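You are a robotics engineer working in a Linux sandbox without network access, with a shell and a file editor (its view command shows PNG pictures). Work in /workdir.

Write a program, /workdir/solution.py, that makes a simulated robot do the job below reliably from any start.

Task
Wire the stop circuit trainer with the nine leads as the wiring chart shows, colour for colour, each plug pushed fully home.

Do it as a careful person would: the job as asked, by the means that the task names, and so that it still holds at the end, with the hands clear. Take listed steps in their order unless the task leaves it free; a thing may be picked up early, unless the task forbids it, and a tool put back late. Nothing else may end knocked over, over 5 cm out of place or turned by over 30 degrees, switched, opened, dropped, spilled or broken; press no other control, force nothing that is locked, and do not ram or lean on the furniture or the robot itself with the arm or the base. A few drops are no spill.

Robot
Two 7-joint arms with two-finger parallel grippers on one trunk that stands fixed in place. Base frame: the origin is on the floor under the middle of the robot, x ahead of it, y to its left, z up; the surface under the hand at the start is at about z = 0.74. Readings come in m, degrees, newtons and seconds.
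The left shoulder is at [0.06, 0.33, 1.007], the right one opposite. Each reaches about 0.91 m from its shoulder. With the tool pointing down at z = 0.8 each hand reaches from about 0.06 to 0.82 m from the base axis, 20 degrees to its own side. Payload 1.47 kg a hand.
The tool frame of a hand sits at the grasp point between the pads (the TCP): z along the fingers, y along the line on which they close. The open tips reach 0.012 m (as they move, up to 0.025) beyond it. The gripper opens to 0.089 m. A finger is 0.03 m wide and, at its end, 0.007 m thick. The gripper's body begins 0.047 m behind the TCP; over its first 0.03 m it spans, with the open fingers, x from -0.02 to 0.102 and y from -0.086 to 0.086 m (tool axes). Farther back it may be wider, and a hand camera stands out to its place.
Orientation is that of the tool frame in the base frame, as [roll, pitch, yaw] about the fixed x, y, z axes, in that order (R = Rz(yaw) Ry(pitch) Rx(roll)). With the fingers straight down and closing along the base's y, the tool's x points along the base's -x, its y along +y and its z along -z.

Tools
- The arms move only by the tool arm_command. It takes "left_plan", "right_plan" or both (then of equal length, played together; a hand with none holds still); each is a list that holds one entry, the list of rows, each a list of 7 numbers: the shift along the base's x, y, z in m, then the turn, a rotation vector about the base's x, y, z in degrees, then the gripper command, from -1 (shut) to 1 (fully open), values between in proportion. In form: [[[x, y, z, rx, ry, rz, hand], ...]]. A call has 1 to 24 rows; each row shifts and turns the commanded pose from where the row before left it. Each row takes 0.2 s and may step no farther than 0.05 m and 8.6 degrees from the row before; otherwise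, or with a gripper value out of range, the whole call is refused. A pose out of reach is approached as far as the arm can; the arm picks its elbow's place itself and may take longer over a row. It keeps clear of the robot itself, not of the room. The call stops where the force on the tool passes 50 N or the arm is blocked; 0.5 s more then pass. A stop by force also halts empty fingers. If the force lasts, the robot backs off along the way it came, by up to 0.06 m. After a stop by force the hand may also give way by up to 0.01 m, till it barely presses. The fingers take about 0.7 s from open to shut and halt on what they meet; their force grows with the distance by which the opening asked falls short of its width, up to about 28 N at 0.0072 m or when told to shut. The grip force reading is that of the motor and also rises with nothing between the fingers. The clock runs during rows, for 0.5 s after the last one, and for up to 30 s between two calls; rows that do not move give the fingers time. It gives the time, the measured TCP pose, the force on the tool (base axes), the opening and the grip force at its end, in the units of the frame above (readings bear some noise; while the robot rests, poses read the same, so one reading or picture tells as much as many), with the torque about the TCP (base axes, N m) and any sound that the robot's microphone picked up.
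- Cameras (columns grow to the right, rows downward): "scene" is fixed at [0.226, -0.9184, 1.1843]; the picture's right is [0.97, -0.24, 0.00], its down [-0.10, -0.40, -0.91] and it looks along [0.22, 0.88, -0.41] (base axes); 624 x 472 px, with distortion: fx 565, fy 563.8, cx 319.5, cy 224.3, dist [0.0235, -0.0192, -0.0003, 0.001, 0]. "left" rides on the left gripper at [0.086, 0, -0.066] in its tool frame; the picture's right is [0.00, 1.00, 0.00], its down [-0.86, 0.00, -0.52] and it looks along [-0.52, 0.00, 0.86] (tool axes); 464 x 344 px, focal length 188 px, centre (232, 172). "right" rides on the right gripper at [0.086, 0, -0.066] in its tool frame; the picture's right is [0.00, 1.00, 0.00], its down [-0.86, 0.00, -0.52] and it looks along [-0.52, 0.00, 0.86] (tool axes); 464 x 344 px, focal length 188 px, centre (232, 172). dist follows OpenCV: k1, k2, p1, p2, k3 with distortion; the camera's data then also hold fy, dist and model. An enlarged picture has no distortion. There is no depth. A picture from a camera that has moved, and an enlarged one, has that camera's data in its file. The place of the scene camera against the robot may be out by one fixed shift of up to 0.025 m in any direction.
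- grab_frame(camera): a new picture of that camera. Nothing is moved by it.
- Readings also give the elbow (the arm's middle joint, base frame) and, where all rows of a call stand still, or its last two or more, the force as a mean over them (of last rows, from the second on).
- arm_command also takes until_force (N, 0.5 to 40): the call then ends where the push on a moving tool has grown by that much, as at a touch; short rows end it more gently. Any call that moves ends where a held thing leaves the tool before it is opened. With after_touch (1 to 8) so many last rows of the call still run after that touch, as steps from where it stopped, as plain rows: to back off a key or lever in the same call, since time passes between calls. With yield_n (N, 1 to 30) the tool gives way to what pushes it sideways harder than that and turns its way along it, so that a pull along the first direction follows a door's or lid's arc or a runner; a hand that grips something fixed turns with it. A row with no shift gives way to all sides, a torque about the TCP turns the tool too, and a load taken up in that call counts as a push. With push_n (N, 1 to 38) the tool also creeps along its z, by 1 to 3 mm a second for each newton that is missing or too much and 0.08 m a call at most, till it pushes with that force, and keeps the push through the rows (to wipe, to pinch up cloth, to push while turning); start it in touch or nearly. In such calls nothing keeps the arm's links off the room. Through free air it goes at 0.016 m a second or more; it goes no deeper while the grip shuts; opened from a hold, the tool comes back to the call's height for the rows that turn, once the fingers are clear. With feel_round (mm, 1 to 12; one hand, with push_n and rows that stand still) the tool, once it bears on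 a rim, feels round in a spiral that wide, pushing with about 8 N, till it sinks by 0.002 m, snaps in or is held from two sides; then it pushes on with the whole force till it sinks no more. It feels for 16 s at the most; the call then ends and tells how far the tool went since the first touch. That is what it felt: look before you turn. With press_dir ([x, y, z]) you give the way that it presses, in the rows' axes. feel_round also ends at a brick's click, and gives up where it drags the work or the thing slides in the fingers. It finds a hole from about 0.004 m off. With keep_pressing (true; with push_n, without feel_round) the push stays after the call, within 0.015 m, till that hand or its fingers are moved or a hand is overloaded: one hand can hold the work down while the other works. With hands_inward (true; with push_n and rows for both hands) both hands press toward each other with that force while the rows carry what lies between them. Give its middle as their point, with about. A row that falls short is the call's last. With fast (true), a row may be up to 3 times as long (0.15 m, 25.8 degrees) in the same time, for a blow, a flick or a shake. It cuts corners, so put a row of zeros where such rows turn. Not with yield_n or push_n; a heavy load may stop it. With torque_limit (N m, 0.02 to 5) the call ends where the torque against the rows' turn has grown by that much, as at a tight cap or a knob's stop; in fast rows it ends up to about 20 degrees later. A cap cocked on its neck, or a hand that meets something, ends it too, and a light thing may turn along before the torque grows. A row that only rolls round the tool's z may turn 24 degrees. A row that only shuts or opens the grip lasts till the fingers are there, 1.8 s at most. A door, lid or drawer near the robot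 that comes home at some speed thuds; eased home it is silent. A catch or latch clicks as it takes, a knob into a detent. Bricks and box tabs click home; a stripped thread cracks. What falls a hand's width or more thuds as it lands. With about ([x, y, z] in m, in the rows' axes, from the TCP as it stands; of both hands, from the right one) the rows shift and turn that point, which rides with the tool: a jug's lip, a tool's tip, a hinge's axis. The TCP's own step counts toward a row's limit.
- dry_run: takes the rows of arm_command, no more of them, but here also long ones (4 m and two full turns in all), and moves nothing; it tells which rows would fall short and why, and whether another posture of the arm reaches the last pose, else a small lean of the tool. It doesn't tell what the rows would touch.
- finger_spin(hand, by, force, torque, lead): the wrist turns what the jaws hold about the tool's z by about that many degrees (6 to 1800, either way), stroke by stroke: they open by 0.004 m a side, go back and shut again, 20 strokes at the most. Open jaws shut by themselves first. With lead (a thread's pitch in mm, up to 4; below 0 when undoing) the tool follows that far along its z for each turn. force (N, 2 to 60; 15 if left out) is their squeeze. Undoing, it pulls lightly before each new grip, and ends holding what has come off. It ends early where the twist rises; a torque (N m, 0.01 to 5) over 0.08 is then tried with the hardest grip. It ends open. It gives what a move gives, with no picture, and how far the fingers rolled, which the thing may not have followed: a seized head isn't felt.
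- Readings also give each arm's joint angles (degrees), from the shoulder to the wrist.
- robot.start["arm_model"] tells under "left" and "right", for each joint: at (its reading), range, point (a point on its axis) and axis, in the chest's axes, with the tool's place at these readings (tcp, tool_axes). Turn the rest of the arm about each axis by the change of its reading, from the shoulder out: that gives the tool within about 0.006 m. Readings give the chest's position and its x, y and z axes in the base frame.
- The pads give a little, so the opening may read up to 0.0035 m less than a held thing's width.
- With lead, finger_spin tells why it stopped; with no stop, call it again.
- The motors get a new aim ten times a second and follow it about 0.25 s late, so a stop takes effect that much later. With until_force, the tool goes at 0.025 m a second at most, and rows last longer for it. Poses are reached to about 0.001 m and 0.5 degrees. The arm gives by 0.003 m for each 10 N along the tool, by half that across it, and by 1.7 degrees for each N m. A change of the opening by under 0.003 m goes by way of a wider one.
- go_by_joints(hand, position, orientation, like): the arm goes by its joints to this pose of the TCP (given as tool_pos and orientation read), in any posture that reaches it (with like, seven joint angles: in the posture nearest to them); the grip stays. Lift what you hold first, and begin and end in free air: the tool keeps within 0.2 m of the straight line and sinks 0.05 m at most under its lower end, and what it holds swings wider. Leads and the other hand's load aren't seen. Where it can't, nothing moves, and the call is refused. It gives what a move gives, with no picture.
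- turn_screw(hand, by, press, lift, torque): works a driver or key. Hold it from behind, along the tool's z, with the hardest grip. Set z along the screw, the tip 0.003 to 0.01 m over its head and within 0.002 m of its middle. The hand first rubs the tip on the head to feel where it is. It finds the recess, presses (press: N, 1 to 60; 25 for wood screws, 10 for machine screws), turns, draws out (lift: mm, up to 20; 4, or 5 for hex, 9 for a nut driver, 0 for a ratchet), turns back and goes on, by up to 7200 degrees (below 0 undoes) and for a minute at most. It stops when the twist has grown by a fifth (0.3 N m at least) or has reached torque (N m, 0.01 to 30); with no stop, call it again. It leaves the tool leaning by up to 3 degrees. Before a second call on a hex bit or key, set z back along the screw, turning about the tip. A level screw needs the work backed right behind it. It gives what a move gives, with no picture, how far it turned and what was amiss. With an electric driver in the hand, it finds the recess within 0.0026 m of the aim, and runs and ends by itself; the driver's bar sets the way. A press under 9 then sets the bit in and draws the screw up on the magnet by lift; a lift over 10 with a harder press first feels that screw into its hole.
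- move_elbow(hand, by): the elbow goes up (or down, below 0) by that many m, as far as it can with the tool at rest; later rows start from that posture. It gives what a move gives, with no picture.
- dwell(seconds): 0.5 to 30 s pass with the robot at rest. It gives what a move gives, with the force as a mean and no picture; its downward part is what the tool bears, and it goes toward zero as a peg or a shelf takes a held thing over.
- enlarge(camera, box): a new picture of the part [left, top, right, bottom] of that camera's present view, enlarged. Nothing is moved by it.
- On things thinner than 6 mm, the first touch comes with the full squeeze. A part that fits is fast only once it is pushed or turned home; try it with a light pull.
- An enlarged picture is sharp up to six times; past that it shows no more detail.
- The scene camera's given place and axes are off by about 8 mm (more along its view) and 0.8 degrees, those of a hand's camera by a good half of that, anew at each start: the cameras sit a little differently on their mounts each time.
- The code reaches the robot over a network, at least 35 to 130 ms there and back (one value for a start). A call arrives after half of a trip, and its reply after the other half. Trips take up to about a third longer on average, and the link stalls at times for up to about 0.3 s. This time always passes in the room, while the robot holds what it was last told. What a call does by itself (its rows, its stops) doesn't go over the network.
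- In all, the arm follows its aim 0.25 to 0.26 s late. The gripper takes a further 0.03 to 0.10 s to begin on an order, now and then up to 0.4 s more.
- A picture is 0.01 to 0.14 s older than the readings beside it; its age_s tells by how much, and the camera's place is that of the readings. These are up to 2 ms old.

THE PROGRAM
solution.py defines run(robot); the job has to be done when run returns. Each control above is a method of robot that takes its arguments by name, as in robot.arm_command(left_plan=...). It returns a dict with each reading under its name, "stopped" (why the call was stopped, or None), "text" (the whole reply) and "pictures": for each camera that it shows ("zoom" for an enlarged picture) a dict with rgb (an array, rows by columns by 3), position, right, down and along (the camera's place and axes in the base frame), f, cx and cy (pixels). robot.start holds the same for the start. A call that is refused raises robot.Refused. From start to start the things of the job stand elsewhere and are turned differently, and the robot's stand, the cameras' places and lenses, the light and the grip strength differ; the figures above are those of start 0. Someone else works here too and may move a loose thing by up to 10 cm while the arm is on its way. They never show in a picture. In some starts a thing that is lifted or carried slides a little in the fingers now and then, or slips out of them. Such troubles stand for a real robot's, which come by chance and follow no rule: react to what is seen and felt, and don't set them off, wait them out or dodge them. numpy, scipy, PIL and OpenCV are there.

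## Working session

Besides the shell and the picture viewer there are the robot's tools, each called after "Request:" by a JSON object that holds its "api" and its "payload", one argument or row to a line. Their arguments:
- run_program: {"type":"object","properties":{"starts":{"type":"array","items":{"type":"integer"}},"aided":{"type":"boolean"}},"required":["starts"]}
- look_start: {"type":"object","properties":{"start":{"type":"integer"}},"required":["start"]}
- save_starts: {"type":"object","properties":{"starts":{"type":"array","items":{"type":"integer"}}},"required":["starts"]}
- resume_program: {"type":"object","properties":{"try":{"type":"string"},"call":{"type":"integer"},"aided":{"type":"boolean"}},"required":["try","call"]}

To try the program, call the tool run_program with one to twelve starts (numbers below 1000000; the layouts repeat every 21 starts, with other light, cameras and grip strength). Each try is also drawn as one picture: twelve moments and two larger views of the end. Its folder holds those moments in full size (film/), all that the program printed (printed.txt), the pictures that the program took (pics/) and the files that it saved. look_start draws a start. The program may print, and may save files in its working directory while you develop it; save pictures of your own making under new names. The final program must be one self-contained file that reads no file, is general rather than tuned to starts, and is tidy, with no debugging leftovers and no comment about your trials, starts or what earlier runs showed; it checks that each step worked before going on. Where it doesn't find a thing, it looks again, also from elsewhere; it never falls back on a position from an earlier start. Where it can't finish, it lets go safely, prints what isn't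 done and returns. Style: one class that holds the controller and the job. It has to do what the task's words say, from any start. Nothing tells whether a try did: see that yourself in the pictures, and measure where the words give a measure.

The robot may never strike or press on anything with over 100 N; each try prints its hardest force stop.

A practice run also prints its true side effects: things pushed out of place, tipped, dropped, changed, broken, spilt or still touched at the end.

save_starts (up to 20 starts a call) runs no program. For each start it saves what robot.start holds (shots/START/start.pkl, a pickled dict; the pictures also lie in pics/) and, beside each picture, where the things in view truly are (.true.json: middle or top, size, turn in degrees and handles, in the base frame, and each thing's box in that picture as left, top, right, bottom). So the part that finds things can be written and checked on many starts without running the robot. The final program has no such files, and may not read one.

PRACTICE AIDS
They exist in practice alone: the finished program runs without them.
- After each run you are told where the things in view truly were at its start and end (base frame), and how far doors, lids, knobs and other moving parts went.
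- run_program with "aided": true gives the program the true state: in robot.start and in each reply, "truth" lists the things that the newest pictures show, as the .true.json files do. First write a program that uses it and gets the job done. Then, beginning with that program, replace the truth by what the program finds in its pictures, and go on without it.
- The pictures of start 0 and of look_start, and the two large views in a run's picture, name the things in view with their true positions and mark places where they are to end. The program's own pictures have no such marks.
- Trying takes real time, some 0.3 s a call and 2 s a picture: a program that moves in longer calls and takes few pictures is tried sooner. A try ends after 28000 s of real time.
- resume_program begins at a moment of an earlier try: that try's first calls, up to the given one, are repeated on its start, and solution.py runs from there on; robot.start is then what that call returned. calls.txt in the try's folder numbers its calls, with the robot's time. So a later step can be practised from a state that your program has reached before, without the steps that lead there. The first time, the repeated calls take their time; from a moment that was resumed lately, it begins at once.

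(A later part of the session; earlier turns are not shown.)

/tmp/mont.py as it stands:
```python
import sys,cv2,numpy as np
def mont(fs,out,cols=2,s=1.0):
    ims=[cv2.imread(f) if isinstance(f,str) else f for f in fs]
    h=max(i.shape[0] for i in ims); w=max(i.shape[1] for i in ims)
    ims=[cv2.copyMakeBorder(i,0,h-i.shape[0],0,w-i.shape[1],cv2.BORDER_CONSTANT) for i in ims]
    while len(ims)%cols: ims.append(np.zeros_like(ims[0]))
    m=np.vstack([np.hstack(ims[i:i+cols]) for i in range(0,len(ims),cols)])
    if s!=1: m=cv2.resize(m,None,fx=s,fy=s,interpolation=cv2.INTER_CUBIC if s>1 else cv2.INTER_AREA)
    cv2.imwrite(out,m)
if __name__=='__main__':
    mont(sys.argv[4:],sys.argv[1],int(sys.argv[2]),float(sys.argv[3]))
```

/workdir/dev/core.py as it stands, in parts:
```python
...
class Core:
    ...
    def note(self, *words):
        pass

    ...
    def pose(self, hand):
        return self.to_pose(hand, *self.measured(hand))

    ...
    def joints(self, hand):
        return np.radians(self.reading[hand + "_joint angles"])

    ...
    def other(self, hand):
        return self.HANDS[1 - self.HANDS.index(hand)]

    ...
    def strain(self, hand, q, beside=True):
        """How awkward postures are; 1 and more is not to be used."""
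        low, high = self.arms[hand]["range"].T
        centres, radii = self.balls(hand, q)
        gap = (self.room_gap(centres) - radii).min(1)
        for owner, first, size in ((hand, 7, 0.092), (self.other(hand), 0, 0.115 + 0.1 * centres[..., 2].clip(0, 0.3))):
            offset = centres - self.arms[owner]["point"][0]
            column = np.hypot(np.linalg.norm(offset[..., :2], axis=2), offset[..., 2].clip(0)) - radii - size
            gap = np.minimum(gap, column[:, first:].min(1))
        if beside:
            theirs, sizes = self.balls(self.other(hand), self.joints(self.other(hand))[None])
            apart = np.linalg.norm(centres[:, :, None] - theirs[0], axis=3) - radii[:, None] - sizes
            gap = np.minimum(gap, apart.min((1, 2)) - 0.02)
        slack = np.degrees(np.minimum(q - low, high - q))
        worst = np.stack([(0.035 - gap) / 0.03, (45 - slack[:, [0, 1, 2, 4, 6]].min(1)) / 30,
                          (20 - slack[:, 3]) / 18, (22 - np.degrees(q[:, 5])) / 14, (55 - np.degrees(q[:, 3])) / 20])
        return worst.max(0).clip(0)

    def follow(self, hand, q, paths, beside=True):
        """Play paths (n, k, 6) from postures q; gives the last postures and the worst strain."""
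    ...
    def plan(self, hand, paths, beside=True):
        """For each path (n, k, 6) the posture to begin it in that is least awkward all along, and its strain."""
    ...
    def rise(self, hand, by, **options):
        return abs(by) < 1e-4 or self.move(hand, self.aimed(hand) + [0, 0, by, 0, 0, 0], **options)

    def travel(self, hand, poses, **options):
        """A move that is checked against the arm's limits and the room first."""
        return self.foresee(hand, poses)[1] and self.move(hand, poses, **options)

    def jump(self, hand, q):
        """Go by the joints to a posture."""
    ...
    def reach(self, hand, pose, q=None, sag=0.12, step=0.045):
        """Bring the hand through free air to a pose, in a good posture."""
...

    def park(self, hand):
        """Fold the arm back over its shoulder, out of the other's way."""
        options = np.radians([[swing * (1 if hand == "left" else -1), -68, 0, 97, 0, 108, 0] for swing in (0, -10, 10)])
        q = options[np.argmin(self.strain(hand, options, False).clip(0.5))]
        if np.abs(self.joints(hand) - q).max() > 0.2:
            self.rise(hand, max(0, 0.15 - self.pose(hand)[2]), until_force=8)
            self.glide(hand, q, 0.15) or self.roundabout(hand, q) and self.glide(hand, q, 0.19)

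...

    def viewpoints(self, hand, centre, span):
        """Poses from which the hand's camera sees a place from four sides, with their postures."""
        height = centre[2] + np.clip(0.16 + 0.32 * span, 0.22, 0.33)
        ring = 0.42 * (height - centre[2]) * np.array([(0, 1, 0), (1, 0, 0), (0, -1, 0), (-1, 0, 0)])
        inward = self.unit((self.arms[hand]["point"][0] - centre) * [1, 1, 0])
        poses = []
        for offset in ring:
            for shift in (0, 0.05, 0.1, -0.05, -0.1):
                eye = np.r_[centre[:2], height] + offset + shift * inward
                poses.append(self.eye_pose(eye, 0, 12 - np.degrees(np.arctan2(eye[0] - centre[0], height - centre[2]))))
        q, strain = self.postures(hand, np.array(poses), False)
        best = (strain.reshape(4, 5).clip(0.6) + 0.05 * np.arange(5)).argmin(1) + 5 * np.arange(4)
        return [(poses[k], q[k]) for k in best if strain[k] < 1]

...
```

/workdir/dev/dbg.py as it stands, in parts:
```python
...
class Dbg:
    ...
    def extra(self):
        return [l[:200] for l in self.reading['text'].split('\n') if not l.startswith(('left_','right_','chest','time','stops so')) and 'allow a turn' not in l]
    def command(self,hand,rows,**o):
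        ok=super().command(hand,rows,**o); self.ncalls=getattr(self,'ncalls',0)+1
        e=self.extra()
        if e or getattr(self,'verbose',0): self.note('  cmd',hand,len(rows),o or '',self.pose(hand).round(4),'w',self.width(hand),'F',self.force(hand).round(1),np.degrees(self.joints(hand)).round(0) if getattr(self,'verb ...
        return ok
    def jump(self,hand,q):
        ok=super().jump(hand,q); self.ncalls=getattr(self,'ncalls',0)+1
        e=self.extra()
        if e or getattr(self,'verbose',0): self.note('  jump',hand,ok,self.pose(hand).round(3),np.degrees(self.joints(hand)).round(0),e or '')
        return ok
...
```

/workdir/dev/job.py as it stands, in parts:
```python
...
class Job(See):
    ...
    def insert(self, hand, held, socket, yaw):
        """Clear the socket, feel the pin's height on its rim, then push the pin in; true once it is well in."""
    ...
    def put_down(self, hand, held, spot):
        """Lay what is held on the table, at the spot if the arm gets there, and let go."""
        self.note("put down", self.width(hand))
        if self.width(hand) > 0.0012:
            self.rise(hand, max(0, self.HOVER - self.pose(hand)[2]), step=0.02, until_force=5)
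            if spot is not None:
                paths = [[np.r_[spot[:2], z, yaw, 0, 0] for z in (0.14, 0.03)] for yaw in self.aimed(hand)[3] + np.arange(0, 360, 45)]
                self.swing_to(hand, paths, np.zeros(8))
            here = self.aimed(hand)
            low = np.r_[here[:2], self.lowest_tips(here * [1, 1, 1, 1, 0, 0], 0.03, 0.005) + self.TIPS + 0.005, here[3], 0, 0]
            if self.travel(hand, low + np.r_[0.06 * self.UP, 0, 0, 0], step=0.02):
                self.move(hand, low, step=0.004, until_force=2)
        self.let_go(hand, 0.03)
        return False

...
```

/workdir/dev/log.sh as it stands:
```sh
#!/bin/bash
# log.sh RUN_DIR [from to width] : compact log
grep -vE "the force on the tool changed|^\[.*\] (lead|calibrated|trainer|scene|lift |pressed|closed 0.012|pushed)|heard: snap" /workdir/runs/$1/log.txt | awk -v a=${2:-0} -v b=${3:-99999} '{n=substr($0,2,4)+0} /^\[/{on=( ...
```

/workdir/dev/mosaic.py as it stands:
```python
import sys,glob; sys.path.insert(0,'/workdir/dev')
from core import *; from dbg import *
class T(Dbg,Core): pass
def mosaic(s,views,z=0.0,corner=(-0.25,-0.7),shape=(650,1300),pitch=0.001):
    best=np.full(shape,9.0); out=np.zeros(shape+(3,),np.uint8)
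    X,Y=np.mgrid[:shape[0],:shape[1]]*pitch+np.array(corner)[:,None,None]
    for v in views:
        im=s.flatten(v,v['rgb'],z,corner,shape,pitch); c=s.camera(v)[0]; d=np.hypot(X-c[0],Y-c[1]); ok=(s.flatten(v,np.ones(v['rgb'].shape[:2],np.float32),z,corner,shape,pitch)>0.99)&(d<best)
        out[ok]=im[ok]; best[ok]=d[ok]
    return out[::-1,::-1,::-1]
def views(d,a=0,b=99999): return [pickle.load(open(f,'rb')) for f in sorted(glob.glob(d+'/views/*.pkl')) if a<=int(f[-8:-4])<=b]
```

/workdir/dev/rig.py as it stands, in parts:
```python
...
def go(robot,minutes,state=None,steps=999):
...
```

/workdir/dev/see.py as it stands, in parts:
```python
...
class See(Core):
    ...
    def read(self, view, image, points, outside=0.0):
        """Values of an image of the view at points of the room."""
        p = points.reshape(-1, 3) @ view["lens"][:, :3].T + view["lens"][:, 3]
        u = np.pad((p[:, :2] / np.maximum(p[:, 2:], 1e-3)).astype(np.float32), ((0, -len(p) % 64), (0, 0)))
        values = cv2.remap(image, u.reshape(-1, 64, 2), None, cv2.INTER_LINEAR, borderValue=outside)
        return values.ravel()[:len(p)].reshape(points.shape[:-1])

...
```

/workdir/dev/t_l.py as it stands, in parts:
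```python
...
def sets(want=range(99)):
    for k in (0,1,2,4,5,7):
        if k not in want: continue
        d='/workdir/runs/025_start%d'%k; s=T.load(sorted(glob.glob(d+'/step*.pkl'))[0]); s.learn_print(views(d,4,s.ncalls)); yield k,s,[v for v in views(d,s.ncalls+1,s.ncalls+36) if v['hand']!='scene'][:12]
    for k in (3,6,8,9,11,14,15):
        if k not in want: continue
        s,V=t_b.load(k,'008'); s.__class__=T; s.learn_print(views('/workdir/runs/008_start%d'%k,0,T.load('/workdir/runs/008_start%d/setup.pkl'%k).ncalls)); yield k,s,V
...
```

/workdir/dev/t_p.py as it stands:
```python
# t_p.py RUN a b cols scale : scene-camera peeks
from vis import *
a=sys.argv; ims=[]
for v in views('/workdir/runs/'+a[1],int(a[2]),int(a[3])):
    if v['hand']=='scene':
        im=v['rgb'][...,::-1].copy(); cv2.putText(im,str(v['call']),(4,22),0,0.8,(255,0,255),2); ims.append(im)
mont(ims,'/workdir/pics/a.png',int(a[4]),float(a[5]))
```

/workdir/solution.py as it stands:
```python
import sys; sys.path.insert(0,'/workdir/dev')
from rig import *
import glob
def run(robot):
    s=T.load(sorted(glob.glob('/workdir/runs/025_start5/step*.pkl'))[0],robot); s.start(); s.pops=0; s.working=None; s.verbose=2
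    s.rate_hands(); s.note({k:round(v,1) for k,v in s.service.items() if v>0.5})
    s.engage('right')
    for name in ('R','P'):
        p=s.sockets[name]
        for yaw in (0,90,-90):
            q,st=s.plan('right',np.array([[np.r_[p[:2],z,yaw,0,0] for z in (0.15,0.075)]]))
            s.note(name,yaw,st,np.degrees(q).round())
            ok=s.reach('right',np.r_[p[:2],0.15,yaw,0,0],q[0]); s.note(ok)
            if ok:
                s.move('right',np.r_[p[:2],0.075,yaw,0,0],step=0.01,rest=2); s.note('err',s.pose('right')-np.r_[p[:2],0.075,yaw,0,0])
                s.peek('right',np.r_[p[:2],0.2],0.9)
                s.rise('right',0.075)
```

```bash
cd /workdir/dev; python - <<'E'
import re
s=open('core.py').read()
a=s.index('    def park(self, hand):'); b=s.index('    def viewpoints(')
s=s[:a]+'''    def folding(self, hand):
        """The pose ahead of the shoulder from which the arm is folded back over it, and the folded pose."""
        shoulder, inward = self.arms[hand]["point"][0], -1 if hand == "left" else 1
        return np.array([np.r_[shoulder + [0.38, 0.05 * inward, 0.05], 0, 5, 0], np.r_[shoulder + [0.08, 0.01 * inward, 0.36], 0, 42, 0]])

    def park(self, hand):
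        """Fold the arm back, out of the other's way; by rows, as going by the joints may swing the elbow wide there."""
        ready, folded = self.folding(hand)
        if np.linalg.norm((self.pose(hand) - folded)[:3]) > 0.05:
            self.rise(hand, max(0, 0.15 - self.pose(hand)[2]), until_force=8)
            if self.reach(hand, ready, self.plan(hand, np.array([[ready, folded]]), False)[0][0]):
                self.travel(hand, folded)

    def engage(self, hand):
        """Make room for this hand's work, and unfold its arm."""
        if self.working != hand:
            self.park(self.other(hand))
            self.working = hand
        ready, folded = self.folding(hand)
        if np.linalg.norm((self.pose(hand) - folded)[:3]) < 0.05:
            self.travel(hand, ready)

'''+s[b:]
s=s.replace("(20 - slack[:, 3]) / 18","(20 - slack[:, 3]) / 25")
open('core.py','w').write(s)
s=open('dbg.py').read()
s=s.replace("""        e=self.extra()
        if e or getattr(self,'verbose',0): self.note('  jump'""","""        e=self.extra()
        if ok and np.abs(self.joints(hand)-q).max()>0.2: self.note('  ODDJUMP',hand,np.degrees([q0,q,self.joints(hand)]).round().tolist())
        if e or getattr(self,'verbose',0): self.note('  jump'""").replace("        ok=super().jump(hand,q);","        q0=self.joints(hand); ok=super().jump(hand,q);").replace("'stops so'))","'stops so','hardest press'))")
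open('dbg.py','w').write(s)
E
cat > t_s.py <<'E'
from t_l import *
for k,s,V in sets([5,0,1,7,4]):
  for h in s.HANDS:
    P=s.folding(h); q,st=s.plan(h,P[None],False); e,w=s.follow(h,q,P[None],False); b,w2=s.follow(h,e,P[None,::-1],False)
    print(k,h,st.round(2),np.degrees([q[0],e[0],b[0]]).round().tolist(),w2.round(2))
E
python t_s.py
```

```text
0 left [0.] [[-23.0, -26.0, 25.0, 125.0, 11.0, 73.0, -2.0], [-16.0, -68.0, -2.0, 99.0, 10.0, 108.0, -11.0], [-26.0, -26.0, 27.0, 125.0, 12.0, 73.0, -4.0]] [0.]
0 right [0.] [[8.0, -23.0, 0.0, 126.0, -1.0, 72.0, 8.0], [8.0, -68.0, 3.0, 99.0, -4.0, 107.0, 7.0], [8.0, -23.0, -0.0, 126.0, -1.0, 72.0, 8.0]] [0.]
1 left [0.] [[8.0, -23.0, 0.0, 126.0, -1.0, 72.0, 8.0], [8.0, -68.0, 3.0, 99.0, -4.0, 107.0, 7.0], [8.0, -23.0, -0.0, 126.0, -1.0, 72.0, 8.0]] [0.]
1 right [0.] [[8.0, -23.0, 0.0, 126.0, -1.0, 72.0, 8.0], [8.0, -68.0, 3.0, 99.0, -4.0, 107.0, 7.0], [8.0, -23.0, -0.0, 126.0, -1.0, 72.0, 8.0]] [0.]
4 left [0.] [[8.0, -23.0, 0.0, 126.0, -1.0, 72.0, 8.0], [8.0, -68.0, 3.0, 99.0, -4.0, 107.0, 7.0], [8.0, -23.0, -0.0, 126.0, -1.0, 72.0, 8.0]] [0.]
4 right [0.] [[8.0, -23.0, 0.0, 126.0, -1.0, 72.0, 8.0], [8.0, -68.0, 3.0, 99.0, -4.0, 107.0, 7.0], [8.0, -23.0, -0.0, 126.0, -1.0, 72.0, 8.0]] [0.]
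5 left [0.] [[-23.0, -26.0, 25.0, 125.0, 11.0, 73.0, -2.0], [-16.0, -68.0, -2.0, 99.0, 10.0, 108.0, -11.0], [-26.0, -26.0, 27.0, 125.0, 12.0, 73.0, -4.0]] [0.]
5 right [0.] [[8.0, -23.0, 0.0, 126.0, -1.0, 72.0, 8.0], [8.0, -68.0, 3.0, 99.0, -4.0, 107.0, 7.0], [8.0, -23.0, -0.0, 126.0, -1.0, 72.0, 8.0]] [0.]
7 left [0.] [[8.0, -23.0, 0.0, 126.0, -1.0, 72.0, 8.0], [8.0, -68.0, 3.0, 99.0, -4.0, 107.0, 7.0], [8.0, -23.0, -0.0, 126.0, -1.0, 72.0, 8.0]] [0.]
7 right [0.] [[8.0, -23.0, 0.0, 126.0, -1.0, 72.0, 8.0], [8.0, -68.0, 3.0, 99.0, -4.0, 107.0, 7.0], [8.0, -23.0, -0.0, 126.0, -1.0, 72.0, 8.0]] [0.]
```

```bash
cd /workdir; cat > dev/stub.sh <<'E'
#!/bin/bash
printf "import sys; sys.path.insert(0,'/workdir/dev')\nfrom rig import *\ndef run(robot): go(robot,$1)\n" > /workdir/solution.py
E
chmod +x dev/stub.sh; dev/stub.sh 25; cat solution.py
```

```text
import sys; sys.path.insert(0,'/workdir/dev')
from rig import *
def run(robot): go(robot,25)
```

Request:
{"api": "run_program", "payload": {
  "starts": [105,106,107,108,109,110,111,112]
}}

```text
start 105: the program ran to its end; ended at 1031 s after 601 calls; force stops 0; side effects: none; picture: runs/028_start105/film.png
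truly, at the start (base frame, m): yellow lead middle [0.526, 0.147, 0.759]; yellow plug middle [0.456, 0.194, 0.745], turned -60.0 degrees; yellow plug middle [0.504, 0.048, 0.747], turned -9.0 degrees; yellow lead middle [0.584, 0.123, 0.75]; yellow plug middle [0.538, 0.237, 0.746], turned 138.0 degrees; yellow plug middle [0.477, 0.103, 0.747], turned -43.0 degrees; green lead middle [0.628, 0.12, 0.75]; green plug middle [0.563, 0.2, 0.747], turned -86.0 degrees; green plug middle [0.606, 0.208, 0.746], turned -68.0 degrees; green lead middle [0.676, -0.105, 0.747]; green plug middle [0.62, -0.097, 0.746], turned -155.0 degrees; green plug middle [0.607, -0.132, 0.745], turned 82.0 degrees; black lead middle [0.514, 0.003, 0.757]; black plug middle [0.489, -0.074, 0.762], turned -136.0 degrees; black plug middle [0.484, 0.164, 0.746], turned -47.0 degrees; blue lead middle [0.543, -0.216, 0.761]
truly, at the end (base frame, m): yellow lead middle [0.52, 0.11, 0.764]; yellow plug middle [0.458, 0.192, 0.746], turned -78.0 degrees; yellow plug middle [0.517, -0.019, 0.759], turned -31.0 degrees; yellow lead middle [0.575, 0.088, 0.753]; yellow plug middle [0.538, 0.237, 0.746], turned 139.0 degrees; yellow plug middle [0.507, -0.048, 0.749], turned 15.0 degrees; green lead middle [0.605, 0.11, 0.749]; green plug middle [0.559, 0.198, 0.746], turned -90.0 degrees; green plug middle [0.606, 0.203, 0.747], turned -82.0 degrees; green lead middle [0.676, -0.105, 0.747]; green plug middle [0.62, -0.097, 0.746], turned -155.0 degrees; green plug middle [0.607, -0.132, 0.745], turned 82.0 degrees; black lead middle [0.317, -0.411, 0.77]; black plug middle [0.306, -0.266, 0.781], turned 111.0 degrees; black plug middle [0.342, -0.581, 0.746], turned -60.0 degrees; blue lead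 middle [0.547, -0.199, 0.762]
7 seated; wall min 27 cpu 137

start 106: the program ran to its end; ended at 1101 s after 611 calls; force stops 0; side effects: none; picture: runs/028_start106/film.png
truly, at the start (base frame, m): yellow lead middle [0.659, 0.391, 0.746]; yellow plug middle [0.785, 0.368, 0.746], turned -55.0 degrees; yellow plug middle [0.577, 0.285, 0.746], turned 4.0 degrees; yellow lead middle [0.616, 0.322, 0.751]; yellow plug middle [0.545, 0.416, 0.746], turned 83.0 degrees; yellow plug middle [0.553, 0.34, 0.746], turned 82.0 degrees; green lead middle [0.672, 0.37, 0.752]; green plug middle [0.747, 0.459, 0.746], turned 80.0 degrees; green plug middle [0.639, 0.408, 0.745], turned -62.0 degrees; green lead middle [0.75, 0.067, 0.753]; green plug middle [0.694, 0.145, 0.768], turned -90.0 degrees; green plug middle [0.66, 0.003, 0.747], turned -52.0 degrees; black lead middle [0.695, -0.092, 0.758]; black plug middle [0.638, -0.185, 0.747], turned -93.0 degrees; blue lead middle [0.67, 0.096, 0.765]; blue plug middle [0.645, 0.194, 0.747], turned 140.0 degrees
truly, at the end (base frame, m): yellow lead middle [0.659, 0.391, 0.746]; yellow plug middle [0.785, 0.368, 0.746], turned -177.0 degrees; yellow plug middle [0.578, 0.286, 0.746], turned 4.0 degrees; yellow lead middle [0.616, 0.327, 0.752]; yellow plug middle [0.542, 0.419, 0.746], turned 129.0 degrees; yellow plug middle [0.553, 0.339, 0.746], turned 81.0 degrees; green lead middle [0.672, 0.37, 0.752]; green plug middle [0.747, 0.459, 0.746], turned 78.0 degrees; green plug middle [0.639, 0.408, 0.746], turned -62.0 degrees; green lead middle [0.756, 0.024, 0.761]; green plug middle [0.83, -0.062, 0.747], turned 31.0 degrees; green plug middle [0.781, 0.159, 0.748], turned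 -128.0 degrees; black lead middle [0.667, 0.042, 0.753]; black plug middle [0.655, 0.218, 0.747], turned -53.0 degrees; black plug middle [0.654, -0.118, 0.748], turned 15.0 degrees; blue lead middle [0.679, -0.2, 0.771]
4 seated; wall min 28 cpu 175

start 107: the program ran to its end; ended at 1035 s after 590 calls; force stops 0; side effects: none; picture: runs/028_start107/film.png
truly, at the start (base frame, m): yellow lead middle [0.667, 0.289, 0.749]; yellow plug middle [0.589, 0.228, 0.746], turned -146.0 degrees; yellow plug middle [0.64, 0.205, 0.746], turned -85.0 degrees; yellow lead middle [0.529, 0.183, 0.758]; yellow plug middle [0.427, 0.195, 0.746], turned 160.0 degrees; yellow plug middle [0.453, 0.15, 0.746], turned -133.0 degrees; green lead middle [0.483, 0.066, 0.746]; green plug middle [0.503, -0.11, 0.745], turned -11.0 degrees; green plug middle [0.486, 0.233, 0.746], turned 10.0 degrees; green lead middle [0.581, 0.016, 0.754]; green plug middle [0.504, -0.016, 0.747], turned -156.0 degrees; green plug middle [0.544, -0.038, 0.768], turned -87.0 degrees; black lead middle [0.532, -0.208, 0.764]; black plug middle [0.545, -0.073, 0.768], turned -90.0 degrees; black plug middle [0.49, -0.347, 0.747], turned 145.0 degrees; blue lead middle [0.54, -0.149, 0.763]
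truly, at the end (base frame, m): yellow lead middle [0.667, 0.289, 0.749]; yellow plug middle [0.589, 0.228, 0.746], turned -146.0 degrees; yellow plug middle [0.64, 0.205, 0.746], turned -85.0 degrees; yellow lead middle [0.529, 0.183, 0.758]; yellow plug middle [0.427, 0.195, 0.746], turned 160.0 degrees; yellow plug middle [0.453, 0.15, 0.746], turned -133.0 degrees; green lead middle [0.483, 0.066, 0.746]; green plug middle [0.503, -0.11, 0.745], turned -11.0 degrees; green plug middle [0.486, 0.233, 0.746], turned 10.0 degrees; green lead middle [0.261, 0.025, 0.783]; green plug middle [0.306, -0.045, 0.781], turned 88.0 degrees; green plug middle [0.307, 0.048, 0.781], turned 52.0 degrees; black lead middle [0.532, -0.209, 0.764]; black plug middle [0.545, -0.073, 0.768], turned -90.0 degrees; black plug middle [0.49, -0.347, 0.747], turned 146.0 degrees; blue lead middle [0.54, -0.149, 0.763]
5 seated; wall min 25 cpu 145

start 108: the program ran to its end; ended at 1120 s after 637 calls; force stops 0; side effects: none; picture: runs/028_start108/film.png
truly, at the start (base frame, m): yellow lead middle [0.616, 0.187, 0.756]; yellow plug middle [0.526, 0.181, 0.747], turned -30.0 degrees; yellow plug middle [0.634, 0.233, 0.746], turned -48.0 degrees; yellow lead middle [0.65, 0.162, 0.75]; yellow plug middle [0.635, 0.271, 0.747], turned 44.0 degrees; yellow plug middle [0.555, 0.042, 0.747], turned -3.0 degrees; green lead middle [0.572, 0.168, 0.762]; green plug middle [0.507, 0.253, 0.745], turned -96.0 degrees; green plug middle [0.594, 0.029, 0.768], turned -90.0 degrees; green lead middle [0.615, 0.022, 0.754]; green plug middle [0.556, 0.099, 0.745], turned 3.0 degrees; green plug middle [0.594, -0.039, 0.768], turned -90.0 degrees; black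 lead middle [0.644, -0.052, 0.759]; black plug middle [0.554, -0.087, 0.747], turned -7.0 degrees; black plug middle [0.594, -0.107, 0.768], turned -90.0 degrees; blue lead middle [0.59, -0.189, 0.765]
truly, at the end (base frame, m): yellow lead middle [0.512, -0.025, 0.778]; yellow plug middle [0.4, 0.041, 0.781], turned -179.0 degrees; yellow plug middle [0.623, -0.011, 0.747], turned 111.0 degrees; yellow lead middle [0.649, 0.162, 0.75]; yellow plug middle [0.636, 0.271, 0.747], turned 44.0 degrees; yellow plug middle [0.555, 0.042, 0.747], turned -3.0 degrees; green lead middle [0.582, 0.168, 0.759]; green plug middle [0.519, 0.249, 0.745], turned -99.0 degrees; green plug middle [0.594, 0.03, 0.768], turned -87.0 degrees; green lead middle [0.615, 0.022, 0.754]; green plug middle [0.556, 0.099, 0.746], turned 3.0 degrees; green plug middle [0.594, -0.039, 0.768], turned -90.0 degrees; black lead middle [0.385, -0.176, 0.786]; black plug middle [0.357, -0.218, 0.784], turned 134.0 degrees; black plug middle [0.356, -0.131, 0.781], turned 103.0 degrees; blue lead middle [0.59, -0.189, 0.765]
3 seated; wall min 28 cpu 177

start 109: the program ran to its end; ended at 1019 s after 582 calls; force stops 0; side effects: none; picture: runs/028_start109/film.png
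truly, at the start (base frame, m): yellow lead middle [0.528, 0.392, 0.746]; yellow plug middle [0.514, 0.467, 0.746], turned -99.0 degrees; yellow plug middle [0.568, 0.45, 0.746], turned 169.0 degrees; yellow lead middle [0.41, 0.293, 0.764]; yellow plug middle [0.455, 0.39, 0.746], turned -61.0 degrees; yellow plug middle [0.467, 0.217, 0.746], turned 8.0 degrees; green lead middle [0.519, 0.168, 0.758]; green plug middle [0.45, 0.177, 0.747], turned 2.0 degrees; green plug middle [0.439, 0.073, 0.764], turned -33.0 degrees; green lead middle [0.5, 0.17, 0.76]; green plug middle [0.478, 0.113, 0.768], turned -49.0 degrees; green plug middle [0.465, 0.266, 0.746], turned 6.0 degrees; black lead middle [0.491, 0.263, 0.756]; black plug middle [0.393, 0.291, 0.746], turned 97.0 degrees; black plug middle [0.479, 0.328, 0.768], turned -77.0 degrees; blue lead middle [0.356, -0.258, 0.751]
truly, at the end (base frame, m): yellow lead middle [0.528, 0.392, 0.746]; yellow plug middle [0.514, 0.467, 0.746], turned -99.0 degrees; yellow plug middle [0.568, 0.45, 0.746], turned 169.0 degrees; yellow lead middle [0.41, 0.293, 0.764]; yellow plug middle [0.455, 0.39, 0.746], turned -61.0 degrees; yellow plug middle [0.467, 0.218, 0.746], turned 8.0 degrees; green lead middle [0.447, 0.233, 0.81]; green plug middle [0.452, 0.258, 0.751], turned 6.0 degrees; green plug middle [0.455, 0.11, 0.749], turned -105.0 degrees; green lead middle [0.469, 0.204, 0.77]; green plug middle [0.458, 0.127, 0.749], turned 49.0 degrees; green plug middle [0.473, 0.299, 0.767], turned -21.0 degrees; black lead middle [0.219, -0.012, 0.786]; black plug middle [0.257, 0.023, 0.781], turned 52.0 degrees; black plug middle [0.263, -0.062, 0.781], turned -51.0 degrees; blue lead middle [0.356, -0.258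, 0.751]
4 seated; wall min 27 cpu 165

start 110: the program ran to its end; ended at 1118 s after 593 calls; force stops 0; side effects: none; picture: runs/028_start110/film.png
truly, at the start (base frame, m): yellow lead middle [0.459, 0.291, 0.746]; yellow plug middle [0.407, 0.254, 0.747], turned 79.0 degrees; yellow plug middle [0.362, 0.25, 0.747], turned 56.0 degrees; yellow lead middle [0.491, 0.078, 0.76]; yellow plug middle [0.445, 0.1, 0.745], turned -104.0 degrees; yellow plug middle [0.455, -0.034, 0.746], turned -16.0 degrees; green lead middle [0.51, 0.093, 0.762]; green plug middle [0.453, 0.234, 0.749], turned 126.0 degrees; green plug middle [0.455, 0.035, 0.746], turned 176.0 degrees; green lead middle [0.606, -0.071, 0.745]; green plug middle [0.572, -0.095, 0.746], turned -141.0 degrees; green plug middle [0.562, -0.136, 0.746], turned 136.0 degrees; black lead middle [0.5, -0.088, 0.76]; black plug middle [0.454, -0.087, 0.746], turned 14.0 degrees; black plug middle [0.438, -0.125, 0.763], turned 5.0 degrees; blue lead middle [0.5, -0.31, 0.751]
truly, at the end (base frame, m): yellow lead middle [0.465, 0.288, 0.746]; yellow plug middle [0.408, 0.256, 0.747], turned 73.0 degrees; yellow plug middle [0.381, 0.228, 0.747], turned 74.0 degrees; yellow lead middle [0.494, 0.077, 0.759]; yellow plug middle [0.445, 0.102, 0.746], turned -109.0 degrees; yellow plug middle [0.455, -0.034, 0.747], turned -16.0 degrees; green lead middle [0.512, 0.092, 0.761]; green plug middle [0.453, 0.235, 0.748], turned 127.0 degrees; green plug middle [0.455, 0.035, 0.746], turned 175.0 degrees; green lead middle [0.227, 0.056, 0.766]; green plug middle [0.279, 0.128, 0.746], turned -160.0 degrees; green plug middle [0.257, -0.002, 0.781], turned 51.0 degrees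; black lead middle [0.401, -0.528, 0.766]; black plug middle [0.35, -0.561, 0.747], turned -68.0 degrees; black plug middle [0.427, -0.581, 0.745], turned 174.0 degrees; blue lead middle [0.5, -0.31, 0.751]
1 seated; wall min 28 cpu 212

start 111: the program ran to its end; ended at 1096 s after 633 calls; force stops 0; side effects: none; picture: runs/028_start111/film.png
truly, at the start (base frame, m): yellow lead middle [0.522, 0.264, 0.76]; yellow plug middle [0.46, 0.238, 0.745], turned -4.0 degrees; yellow plug middle [0.55, 0.327, 0.745], turned 175.0 degrees; yellow lead middle [0.416, 0.276, 0.746]; yellow plug middle [0.379, 0.232, 0.748], turned -158.0 degrees; yellow plug middle [0.374, 0.333, 0.747], turned 73.0 degrees; green lead middle [0.363, 0.406, 0.753]; green plug middle [0.294, 0.394, 0.745], turned 30.0 degrees; green plug middle [0.447, 0.33, 0.746], turned -113.0 degrees; green lead middle [0.483, 0.16, 0.762]; green plug middle [0.529, 0.287, 0.746], turned 69.0 degrees; green plug middle [0.45, 0.023, 0.746], turned 25.0 degrees; black lead middle [0.483, 0.021, 0.762]; black plug middle [0.463, 0.144, 0.747], turned -177.0 degrees; black plug middle [0.463, -0.091, 0.747], turned -173.0 degrees; blue lead middle [0.518, -0.146, 0.761]
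truly, at the end (base frame, m): yellow lead middle [0.522, 0.264, 0.76]; yellow plug middle [0.46, 0.238, 0.746], turned -4.0 degrees; yellow plug middle [0.55, 0.327, 0.745], turned 175.0 degrees; yellow lead middle [0.416, 0.276, 0.746]; yellow plug middle [0.379, 0.232, 0.748], turned -158.0 degrees; yellow plug middle [0.374, 0.333, 0.747], turned 73.0 degrees; green lead middle [0.547, 0.101, 0.767]; green plug middle [0.567, 0.176, 0.745], turned -55.0 degrees; green plug middle [0.454, 0.0, 0.749], turned 5.0 degrees; green lead middle [0.482, 0.16, 0.762]; green plug middle [0.529, 0.287, 0.746], turned 72.0 degrees; green plug middle [0.451, 0.025, 0.745], turned 26.0 degrees; black lead middle [0.483, 0.021, 0.758]; black plug middle [0.463, 0.145, 0.747], turned -178.0 degrees; black plug middle [0.464, -0.091, 0.747], turned -173.0 degrees; blue lead middle [0.403, -0.383, 0.76]
4 seated; wall min 27 cpu 175

start 112: the program ran to its end; ended at 1074 s after 569 calls; force stops 0; side effects: none; picture: runs/028_start112/film.png
truly, at the start (base frame, m): yellow lead middle [0.651, 0.252, 0.757]; yellow plug middle [0.606, 0.256, 0.746], turned 28.0 degrees; yellow plug middle [0.605, 0.217, 0.747], turned -134.0 degrees; yellow lead middle [0.809, 0.296, 0.746]; yellow plug middle [0.853, 0.329, 0.747], turned -79.0 degrees; yellow plug middle [0.724, 0.265, 0.746], turned 132.0 degrees; green lead middle [0.65, 0.304, 0.754]; green plug middle [0.603, 0.141, 0.747], turned 62.0 degrees; green plug middle [0.66, 0.417, 0.747], turned 102.0 degrees; green lead middle [0.544, 0.369, 0.753]; green plug middle [0.59, 0.322, 0.746], turned -122.0 degrees; green plug middle [0.581, 0.299, 0.754], turned 130.0 degrees; black lead middle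 [0.674, -0.123, 0.756]; black plug middle [0.717, -0.26, 0.747], turned -160.0 degrees; black plug middle [0.602, 0.014, 0.75], turned 135.0 degrees; blue lead middle [0.549, -0.067, 0.777]
truly, at the end (base frame, m): yellow lead middle [0.632, 0.28, 0.762]; yellow plug middle [0.603, 0.258, 0.746], turned 59.0 degrees; yellow plug middle [0.603, 0.233, 0.746], turned 69.0 degrees; yellow lead middle [0.809, 0.296, 0.746]; yellow plug middle [0.853, 0.329, 0.747], turned -79.0 degrees; yellow plug middle [0.724, 0.265, 0.746], turned 132.0 degrees; green lead middle [0.651, 0.309, 0.753]; green plug middle [0.604, 0.149, 0.747], turned 66.0 degrees; green plug middle [0.66, 0.418, 0.746], turned 104.0 degrees; green lead middle [0.385, 0.162, 0.791]; green plug middle [0.406, 0.106, 0.781], turned 81.0 degrees; green plug middle [0.407, 0.198, 0.781], turned 48.0 degrees; black lead middle [0.546, -0.04, 0.781]; black plug middle [0.41, -0.06, 0.781], turned -1.0 degrees; black plug middle [0.673, -0.036, 0.746], turned -66.0 degrees; blue lead middle [0.548, -0.067, 0.775]
3 seated; wall min 26 cpu 184
```

```bash
cd /workdir; for k in 105 106 107 108 109 110 111 112; do echo "== $k"; grep -E "RESULT|=====|RESEAT|ERROR|ODDJUMP|leant|put down|no swing|refused" runs/028_start$k/log.txt | sed -E 's/^\[ *([0-9]+) +([0-9]+)\.[0-9] +[0-9]+\]/\1/; s/===== ([0-9]+).*/|\1/; s/put down/PD/; s/RESULT //; s/ True/+/; s/ False/-/; s/(no swing|jump refused).*/\1/' | cut -c1-60 | sed -E 's/^[0-9]+ ([^|])/\1/' | tr '\n' ' '; echo; done
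```

```text
== 105
43 |0 plug K+ 140 |1 second IN+ 238 |2 plug R+ 294 |3 second N+ 391 |4 plug J+ 455 |5 second V++ 550 |6 plug P+ 
== 106
39 |0 plug R+ 132 |1 jump refused jump refused jump refused   ODDJUMP right [[6.0, 4.0, 8.0, 118.0, -7.0, 61.0, -12. second N+ 226 |2 plug K+ 285 |3 jump refused jump refused jump refused PD 0.0 second IN- 344 |3 second IN+ 438 |4 plug D+ 494 |5 RESEAT D <green plug D right [-120   90   50] c0.1+0.0> no swing PD 0.0125 no swing second H- 548 |4 no swing cable M- 
== 107
48 |0 plug D+ 134 |1 second H+ 233 |2 plug R+ 296 |3 second N+ 393 |4 cable K+ 424 |4 cable K+ 490 |4 plug K+ 
== 108
47 |0 cable P+ 125 |0 plug P+ 221 |1 jump refused jump refused jump refused jump refused second OUT+ 327 |2 plug B+ 399 |3 RESEAT B <yellow plug B right [-80  90  50] c0.0+0.0> second F- 470 |3 RESEAT B <yellow plug B left [-80  90  50] c0.0+0.0> second F- 557 |3 RESEAT B <yellow plug B right [-80  90  50] c0.0+0.0> second F- 
== 109
43 |0 plug K+ 135 |1 second IN+ 234 |2 cable J+ 264 |2 plug P+ 350 |3 RESEAT P <black plug P right [-120 -170   52] c5.1+0.0> 482 |3 second OUT+ 
== 110
41 |0 PD 0.0122 plug D- 99 |0 cable P+ 163 |0 plug D+ 267 |1 RESEAT D <green plug D left [-120   90   50] c2.7+0.0>   cmd left 10  [ -0.03     0.2471   0.4575 -31.6215  -0. PD 0.0122 second H- 333 |0 plug D+ 429 |1 RESEAT D <green plug D left [-120   90   50] c2.6+0.0>   cmd left 10  [ -0.0196   0.2488   0.4766 -30.2215  -0. PD 0.0124   cmd left 1  [ -0.0193   0.2498   0.4775 -30.2215  -0.1 second H- 495 |0 plug D+ 
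== 111
  ODDJUMP left [[48.0, -7.0, 2.0, 140.0, -11.0, 42.0, 58. 48 |0 jump refused jump refused jump refused jump refused PD 0.0002 plug D- 124 |0 plug R+ 218 |1 second N+ 314 |2 jump refused jump refused jump refused plug K+ 381 |3 RESEAT K <red plug K left [   0 -225   50] c0.1+0.0> second IN- 462 |3   ODDJUMP right [[2.0, -3.0, -23.0, 127.0, -2.0, 26.0, 2 cable M+ 530 |3 second IN+ 
== 112
44 |0 cable D+ 108 |0   ODDJUMP left [[-4.0, -20.0, -8.0, 120.0, -4.0, 49.0, 3 plug D+ 202 |1 RESEAT D <green plug D right [-120   90   50] c0.1+0.0> no swing PD 0.0123 no swing second H- 256 |0 plug D+ 347 |1 jump refused jump refused jump refused second H+ 443 |2 cable P+ 471 |2 plug P+ 
```

```bash
cd /workdir; dev/log.sh 028_start106 39 700 170
```

```text
39 ===== 0 [] stalls 0 pops 0
71 choices <blue plug R right [-54 -340 5] c7.5+2.1> <blue cable38 R right [-73 -399 3] c2.2+9.0> <blue plug R right [-38 -379 4] c19.4+2.8> <yellow cable88 B left [128 3
84 refined <blue plug R right [-53 -341 6] c3.9+0.0>
90 descended [.0003 .0002 .001 -.0514 .1 -.1 ] [.2012 1.3 .6 ] True
96 spot [.01 -.5 . ] True .012
98 station 0 (place=([-.05 , -.255, . ]), yaw=-90, cost=(2.2))
102 pivoted True [-.9012 -1.3 -.2 ] .0122
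106 approach (([-.06, -.36, .29, -113.1, 9. , . ]), (0.7), (0.0))
113 cover 0 [0, 0, 0, 0, 0] 109
113 hold [-1.4 -.1 19.7] angle [-13.2 -.3] tip [-12.3 -.3 66.4] .76 [. . 1. . .3]
115 touch [.0003 . .0007] [-.1004 -.4999 .7 ]
116 hold [-2. -.1 20.2] angle [-13. -.3] tip [-12.7 -.3 67. ] .76 [. . 1. . .3]
120 entered [.0001 .0003 -.0059] [-.2985 1.7 2.7 ]
129 proud R -.0010
132 RESULT plug R True
132 ===== 1 ['R'] stalls 0 pops 0
163 partner [-.0138 -.4558 .0056] 1 doubt -8 margin 30 False True
173 jump refused it found no way there; nothing moved [[-10. -4. -6. 140. 5. 33. -20.]
 [-40. -36. 55. 168. 129. 18. -104.]]
175 jump refused it found no way there; nothing moved [[-27. -15. 12. 156. 70. 28. -81.]
 [-40. -36. 55. 168. 129. 18. -104.]]
176 roundabout [. . . . .]
178 jump refused it found no way there; nothing moved [[-30. -21. 6. 147. 55. 60. -75.]
 [-40. -36. 55. 168. 129. 18. -104.]]
179 refined <blue plug N right [-13 -456 6] c1.2+0.0>
187 descended [.0001 -.0005 -.0003 .0895 .1 . ] [. . -1.2] False
190 spot [-.01 -.49 . ] True .0124
192 ODDJUMP right [[6.0, 4.0, 8.0, 118.0, -7.0, 61.0, -12.0], [80.0, .0, -55.0, 118.0, .0, 62.0, 115.0], [50.0, .0, -26.0, 118.0, .0, 62.0, 114.0]]
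193 station 1 (place=([-.07 , -.255, . ]), yaw=-90, cost=(0.7810))
197 pivoted True [-.2031 -3.4 -.2 ] .012
201 approach (([-.13, -.41, .31, -32.1 , 9. , . ]), (1.6), (1.6))
208 cover 0 [0, 0, 125, 0, 1] 204
208 hold [-12.4 . 9.7] angle [2.7 .1] tip [-10.1 .1 57.7] .71 [. . 1. . .3]
210 touch [-. .0004 -. ] [-.5001 -.0996 .6 ]
211 hold [-12.3 .1 9.7] angle [2.7 . ] tip [-10.1 .2 57.6] .71 [. . 1. . .3]
214 entered [. .0001 -.0057] [-.4011 -1.2 3.5 ]
223 proud N -.0011
226 RESULT second N True
226 ===== 2 ['R', 'N'] stalls 0 pops 0
226 choices <red plug K right [48 -406 6] c1.2+23.0> <red cable47 K right [68 -363 9] c1.0+30.0> <green plug D left [110 40 39] c1.2+32.9> <yellow cable47 B left [16 216 
234 refined <red plug K right [48 -406 6] c0.6+0.0>
240 descended [.0003 .0006 -.0004 -.2764 -.1 .2 ] [1. -.0009 .1 ] False
246 spot [-.04 -.53 . ] True .0124
248 station 1 (place=([-.03 , -.255, . ]), yaw=-90, cost=(2.4))
252 pivoted True [.8989 -1.3 .3 ] .0119
256 approach (([-.02, -.38, .29, -239.6, 9. , . ]), (0.1), (0.0))
263 cover 0 [0, 0, 0, 17, 0] 259
263 hold [-5.8 .1 9.9] angle [-8. .] tip [-12.5 .1 57.5] .7 [. . . 1. .3]
265 touch [.0006 -.0003 .0026] [-.7004 -.4994 .5 ]
266 hold [-8.8 .1 12.2] angle [-6.7 .1] tip [-14.4 .1 59.9] .71 [. . . 1. .3]
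268 touch [.0004 .0009 -. ] [.4998 -.2004 .6 ]
269 hold [-8.8 . 12.2] angle [-6.7 .1] tip [-14.4 .1 59.8] .71 [. . . 1. .3]
273 entered [.0005 -.0001 -.0055] [-1.3 -.6989 2.2 ]
282 proud K -.0008
285 RESULT plug K True
285 ===== 3 ['N', 'K'] stalls 0 pops 0
316 partner [-.0367 -.4664 .0088] 1 doubt -10 margin 29 False True
325 jump refused it found no way there; nothing moved [[-7. -8. -10. 143. 4. 34. -21.]
 [-46. -37. 55. 167. 93. 22. -73.]]
327 jump refused it found no way there; nothing moved [[-26. -18. 12. 157. 52. 26. -62.]
 [-46. -37. 55. 167. 93. 22. -73.]]
328 roundabout [. . . . .]
330 jump refused it found no way there; nothing moved [[-30. -23. 11. 145. 42. 56. -57.]
 [-46. -37. 55. 167. 93. 22. -73.]]
331 refined <red plug IN right [-36 -466 8] c2.5+0.0>
338 descended [-. -.0005 -.0004 .0337 -.1 . ] [-.2004 -.4998 -.2 ] False
341 cmd right 3 {'until_force': 5} [-.0505 -.4609 .117 157.1 -.1 . ] w .0 F [.5 -.7 .3] ['stopped in row 2 (right hand): the held thing left the tool; the commanded pose 
341 spot [-.02 -.52 . ] False .0
341 put down .0
344 RESULT second IN False
344 ===== 3 ['N', 'K'] stalls 1 pops 0
376 partner [.0042 -.4787 .006 ] 1 doubt -9 margin 29 False True
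388 refined <red plug IN right [4 -478 6] c0.7+0.0>
396 descended [.0005 .0004 . -.1285 -. -.1 ] [.1004 .3999 .2 ] False
399 spot [-.05 -.5 . ] True .0126
401 station 4 (place=([-.15 , -.075, . ]), yaw=180, cost=(5.3))
405 pivoted True [-1.6 .2015 1. ] .0122
410 approach (([-.2 , -.21, .3 , -214.9, 9. , . ]), (3.2), (2.9))
417 cover 0 [0, 0, 0, 0, 0] 413
417 hold [-4.8 -.1 18.6] angle [-9.3 -.1] tip [-12.5 -.2 66. ] .7 [. . . 1. .3]
419 touch [.0007 -.0001 -.0005] [1.0 .8991 .5 ]
420 hold [-4.3 -.1 18.2] angle [-9.5 -.1] tip [-12.2 -.2 65.6] .7 [. . . 1. .3]
423 entered [.0003 . -.006 ] [1.1 -.3011 2.5 ]
435 proud IN -.0008
438 RESULT second IN True
438 ===== 4 ['K', 'IN'] stalls 0 pops 0
438 choices <green plug D left [110 40 38] c1.2+28.3> <red cable57 J right [104 -195 31] c2.8+32.8> <yellow cable37 B left [-12 287 5] c2.3+41.2> <green cable27 D left [1
450 refined <green plug D left [110 40 39] c4.9+0.0>
457 descended [-.0003 .0002 -.0005 .1514 -.2 . ] [.5004 .4996 .2 ] False
463 spot [-.07 .38 . ] True .0125
465 approach (([-.1 , .23, .28, 240.16, -.62, . ]), (0.8), (0.7))
472 cover 0 [0, 0, 0, 0, 0] 468
472 hold [1.8 .1 12.2] angle [-2. -.2] tip [.1 -. 60.1] .7 [. 1. . . .3]
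474 touch [.0007 .0002 .0022] [.6003 .2995 .8 ]
475 hold [-.6 .1 14.3] angle [-.8 -.1] tip [-1.3 . 62.3] .71 [. 1. . . .3]
477 touch [-. .0001 -. ] [.1003 .2999 .4 ]
478 hold [-.6 .1 14.3] angle [-.8 -.1] tip [-1.3 . 62.3] .71 [. 1. . . .3]
482 entered [.0002 .0003 -.0058] [-1.0 .901 1.9 ]
491 proud D -.0008
494 RESULT plug D True
494 ===== 5 ['IN', 'D'] stalls 0 pops 0
527 partner [-.2683 .3037 -.1221] 0 doubt 66 margin 9 [] True
527 RESEAT D <green plug D right [-120 90 50] c0.1+0.0>
533 descended [-.0004 -.0003 .0012 .1417 -.1 . ] [-.1997 .3002 -.3 ] False
535 cmd right 6 {'until_force': 25} [-.121 .09 .108 60.2497 -.1 . ] w .0125 F [.6 -.1 -.7] ['heard: pop']
539 spot [.17 -.01 . ] True .0125
539 no swing 11.3 [.17 -.01 .401 31.5 55.0 .0597] [27. 36. 7. 66. -8. 23. 5.]
539 approach False
539 put down .0125
539 no swing 11.0 [.17 -.01 .401 31.5 55.0 .0597] [27. 36. 7. 66. -8. 23. 5.]
540 cmd right 1 [.1697 -.0101 .401 31.6 55. -.2 ] w .0303 F [-.4 . .2] ['heard: thud']
546 proud D -1
548 RESULT second H False
548 ===== 4 ['K', 'IN'] stalls 1 pops 0
580 choices <blue cable128 M left [29 267 98] c6.2+11.4> <red cable87 J right [104 -135 53] c6.1+36.5>
590 refined <blue cable128 M left [29 266 98] c7.1+0.0>
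597 descended [-.0003 .0006 .0002 -.1342 . .1 ] [-.4005 -.5996 -.2 ] False
598 closed .0024
603 lay out True [-.06 -.45 . ] [.04 -.31 . ] .0024
603 no swing 11.2 [.04 -.3101 .267 -43.7 55.0 .0447] [26. 36. 18. 87. -49. 4. 38.]
609 RESULT cable M False
```

```bash
cd /workdir; cat dev/t_f.py; cat dev/t_g.py; cat dev/vis.py; rm -f pics/a.png; cd dev; python t_p.py 028_start106 0 700 3 0.9
```

```text
# t_f.py RUN:call[:n] ... : the scene at that call with its last views
from vis import *
ims=[]
for d in sys.argv[1:]:
    d,c,*n=d.split(':'); d='/workdir/runs/'+d; c=int(c); V=[v for v in views(d,c-30,c) if v['hand']!='scene']
    sc=cv2.imread(d+'/scenes/%04d.png'%c); f=min(464/sc.shape[1],344/sc.shape[0])
    ims+=[V[-int(k)]['rgb'][...,::-1] for k in (n[0].split(',') if n else (1,3))]+[cv2.resize(sc,None,fx=f,fy=f,interpolation=cv2.INTER_AREA)]
mont(ims,'/workdir/pics/a.png',3,0.95)
from vis import *
ims=[]
for a in sys.argv[3:]:
    r,cs=a.split(':')
    for c in map(int,cs.split(',')):
        v=pickle.load(open('/workdir/runs/%s/views/%04d.pkl'%(r,c),'rb')); im=v['rgb'][...,::-1].copy()
        if sys.argv[2][-1]=='c': im=im[:,120:344]
        im=np.ascontiguousarray((255*(im/255.)**0.7).astype(np.uint8)); cv2.putText(im,str(c),(4,22),0,0.8,(255,0,255),2); ims.append(im)
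mont(ims,'/workdir/pics/a.png',int(sys.argv[1]),float(sys.argv[2].rstrip('c')))
import sys,glob,json,time; sys.path.insert(0,'/workdir/dev')
from see import *; from dbg import *; from mont import mont
from mosaic import mosaic, views
BGR=[(0,220,255),(0,200,0),(255,80,0),(0,0,255),(255,0,255)]
def likeim(v):
    im=np.einsum('khw,kc->hwc',v['like'],np.array(BGR,float)); im[v['hidden']>1]=60; im[v['murky']]=im[v['murky']]*0.3+40
    return im.clip(0,255).astype(np.uint8)
def draw(s,v,plugs=(),lines=()):
    im=v['rgb'][...,::-1].copy(); P=lambda p:(s.project(v,p).clip(-9999,9999)*16).astype(np.int32)
    for p in plugs:
        for q in P(s.contour(s.camera(v)[0],p.rear,p.axis)[0]): cv2.circle(im,tuple(q),16,(255,255,255),-1,shift=4)
        cv2.polylines(im,[P(np.array([p.rear+.048*p.axis,p.rear+.021*p.axis,p.rear+.021*p.axis+.015*p.outlet]))],False,(255,255,0),1,shift=4)
    for l in lines: cv2.polylines(im,[P(l)],False,(255,255,255),1,shift=4)
    return im
def top(s,scene,lines=(),px=0.001,lo=(-0.2,-0.62),hi=(0.36,0.52)):
    sh=np.ceil((np.array(hi)-lo)/px).astype(int); im=np.full((*sh,3),40,np.uint8)
    P=lambda p:np.round((np.array(hi)-np.asarray(p)[...,:2])/px).astype(np.int32)[...,::-1]
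    for b in (s.PANEL,s.RAIL): cv2.rectangle(im,tuple(P([b[0],b[2]])),tuple(P([b[1],b[3]])),(80,80,80),-1)
    for q in s.sockets.values(): cv2.circle(im,tuple(P(q)),int(0.008/px),(20,20,20),-1)
    pts=np.vstack([np.c_[p,np.full(len(p),k)] for k,p in enumerate(scene.points)]); pts=pts[np.argsort(pts[:,2])]
    u=P(pts); ok=(u>=0).all(1)&(u[:,0]<sh[1]-4)&(u[:,1]<sh[0]-4); col=np.array(BGR)[pts[:,3].astype(int)]*np.clip(0.45+pts[:,2:3]*9,0,1)
    n=int(round(s.CELL/px))
    for i in range(n):
        for j in range(n): im[u[ok,1]+i,u[ok,0]+j]=col[ok]
    for p in scene.plugs:
        cv2.polylines(im,[P([p.rear+.048*p.axis,p.rear,p.rear+.021*p.axis,p.rear+.021*p.axis+.015*p.outlet])],False,(255,255,255),1); cv2.circle(im,tuple(P(p.rear)),3,(255,255,255))
        cv2.putText(im,'%d'%(p.quality*100),tuple(P(p.centre)+[8,-8]),0,0.35,(255,255,255))
    for l in lines: cv2.polylines(im,[np.ascontiguousarray(P(l))],False,(255,255,255),1)
    return im
```

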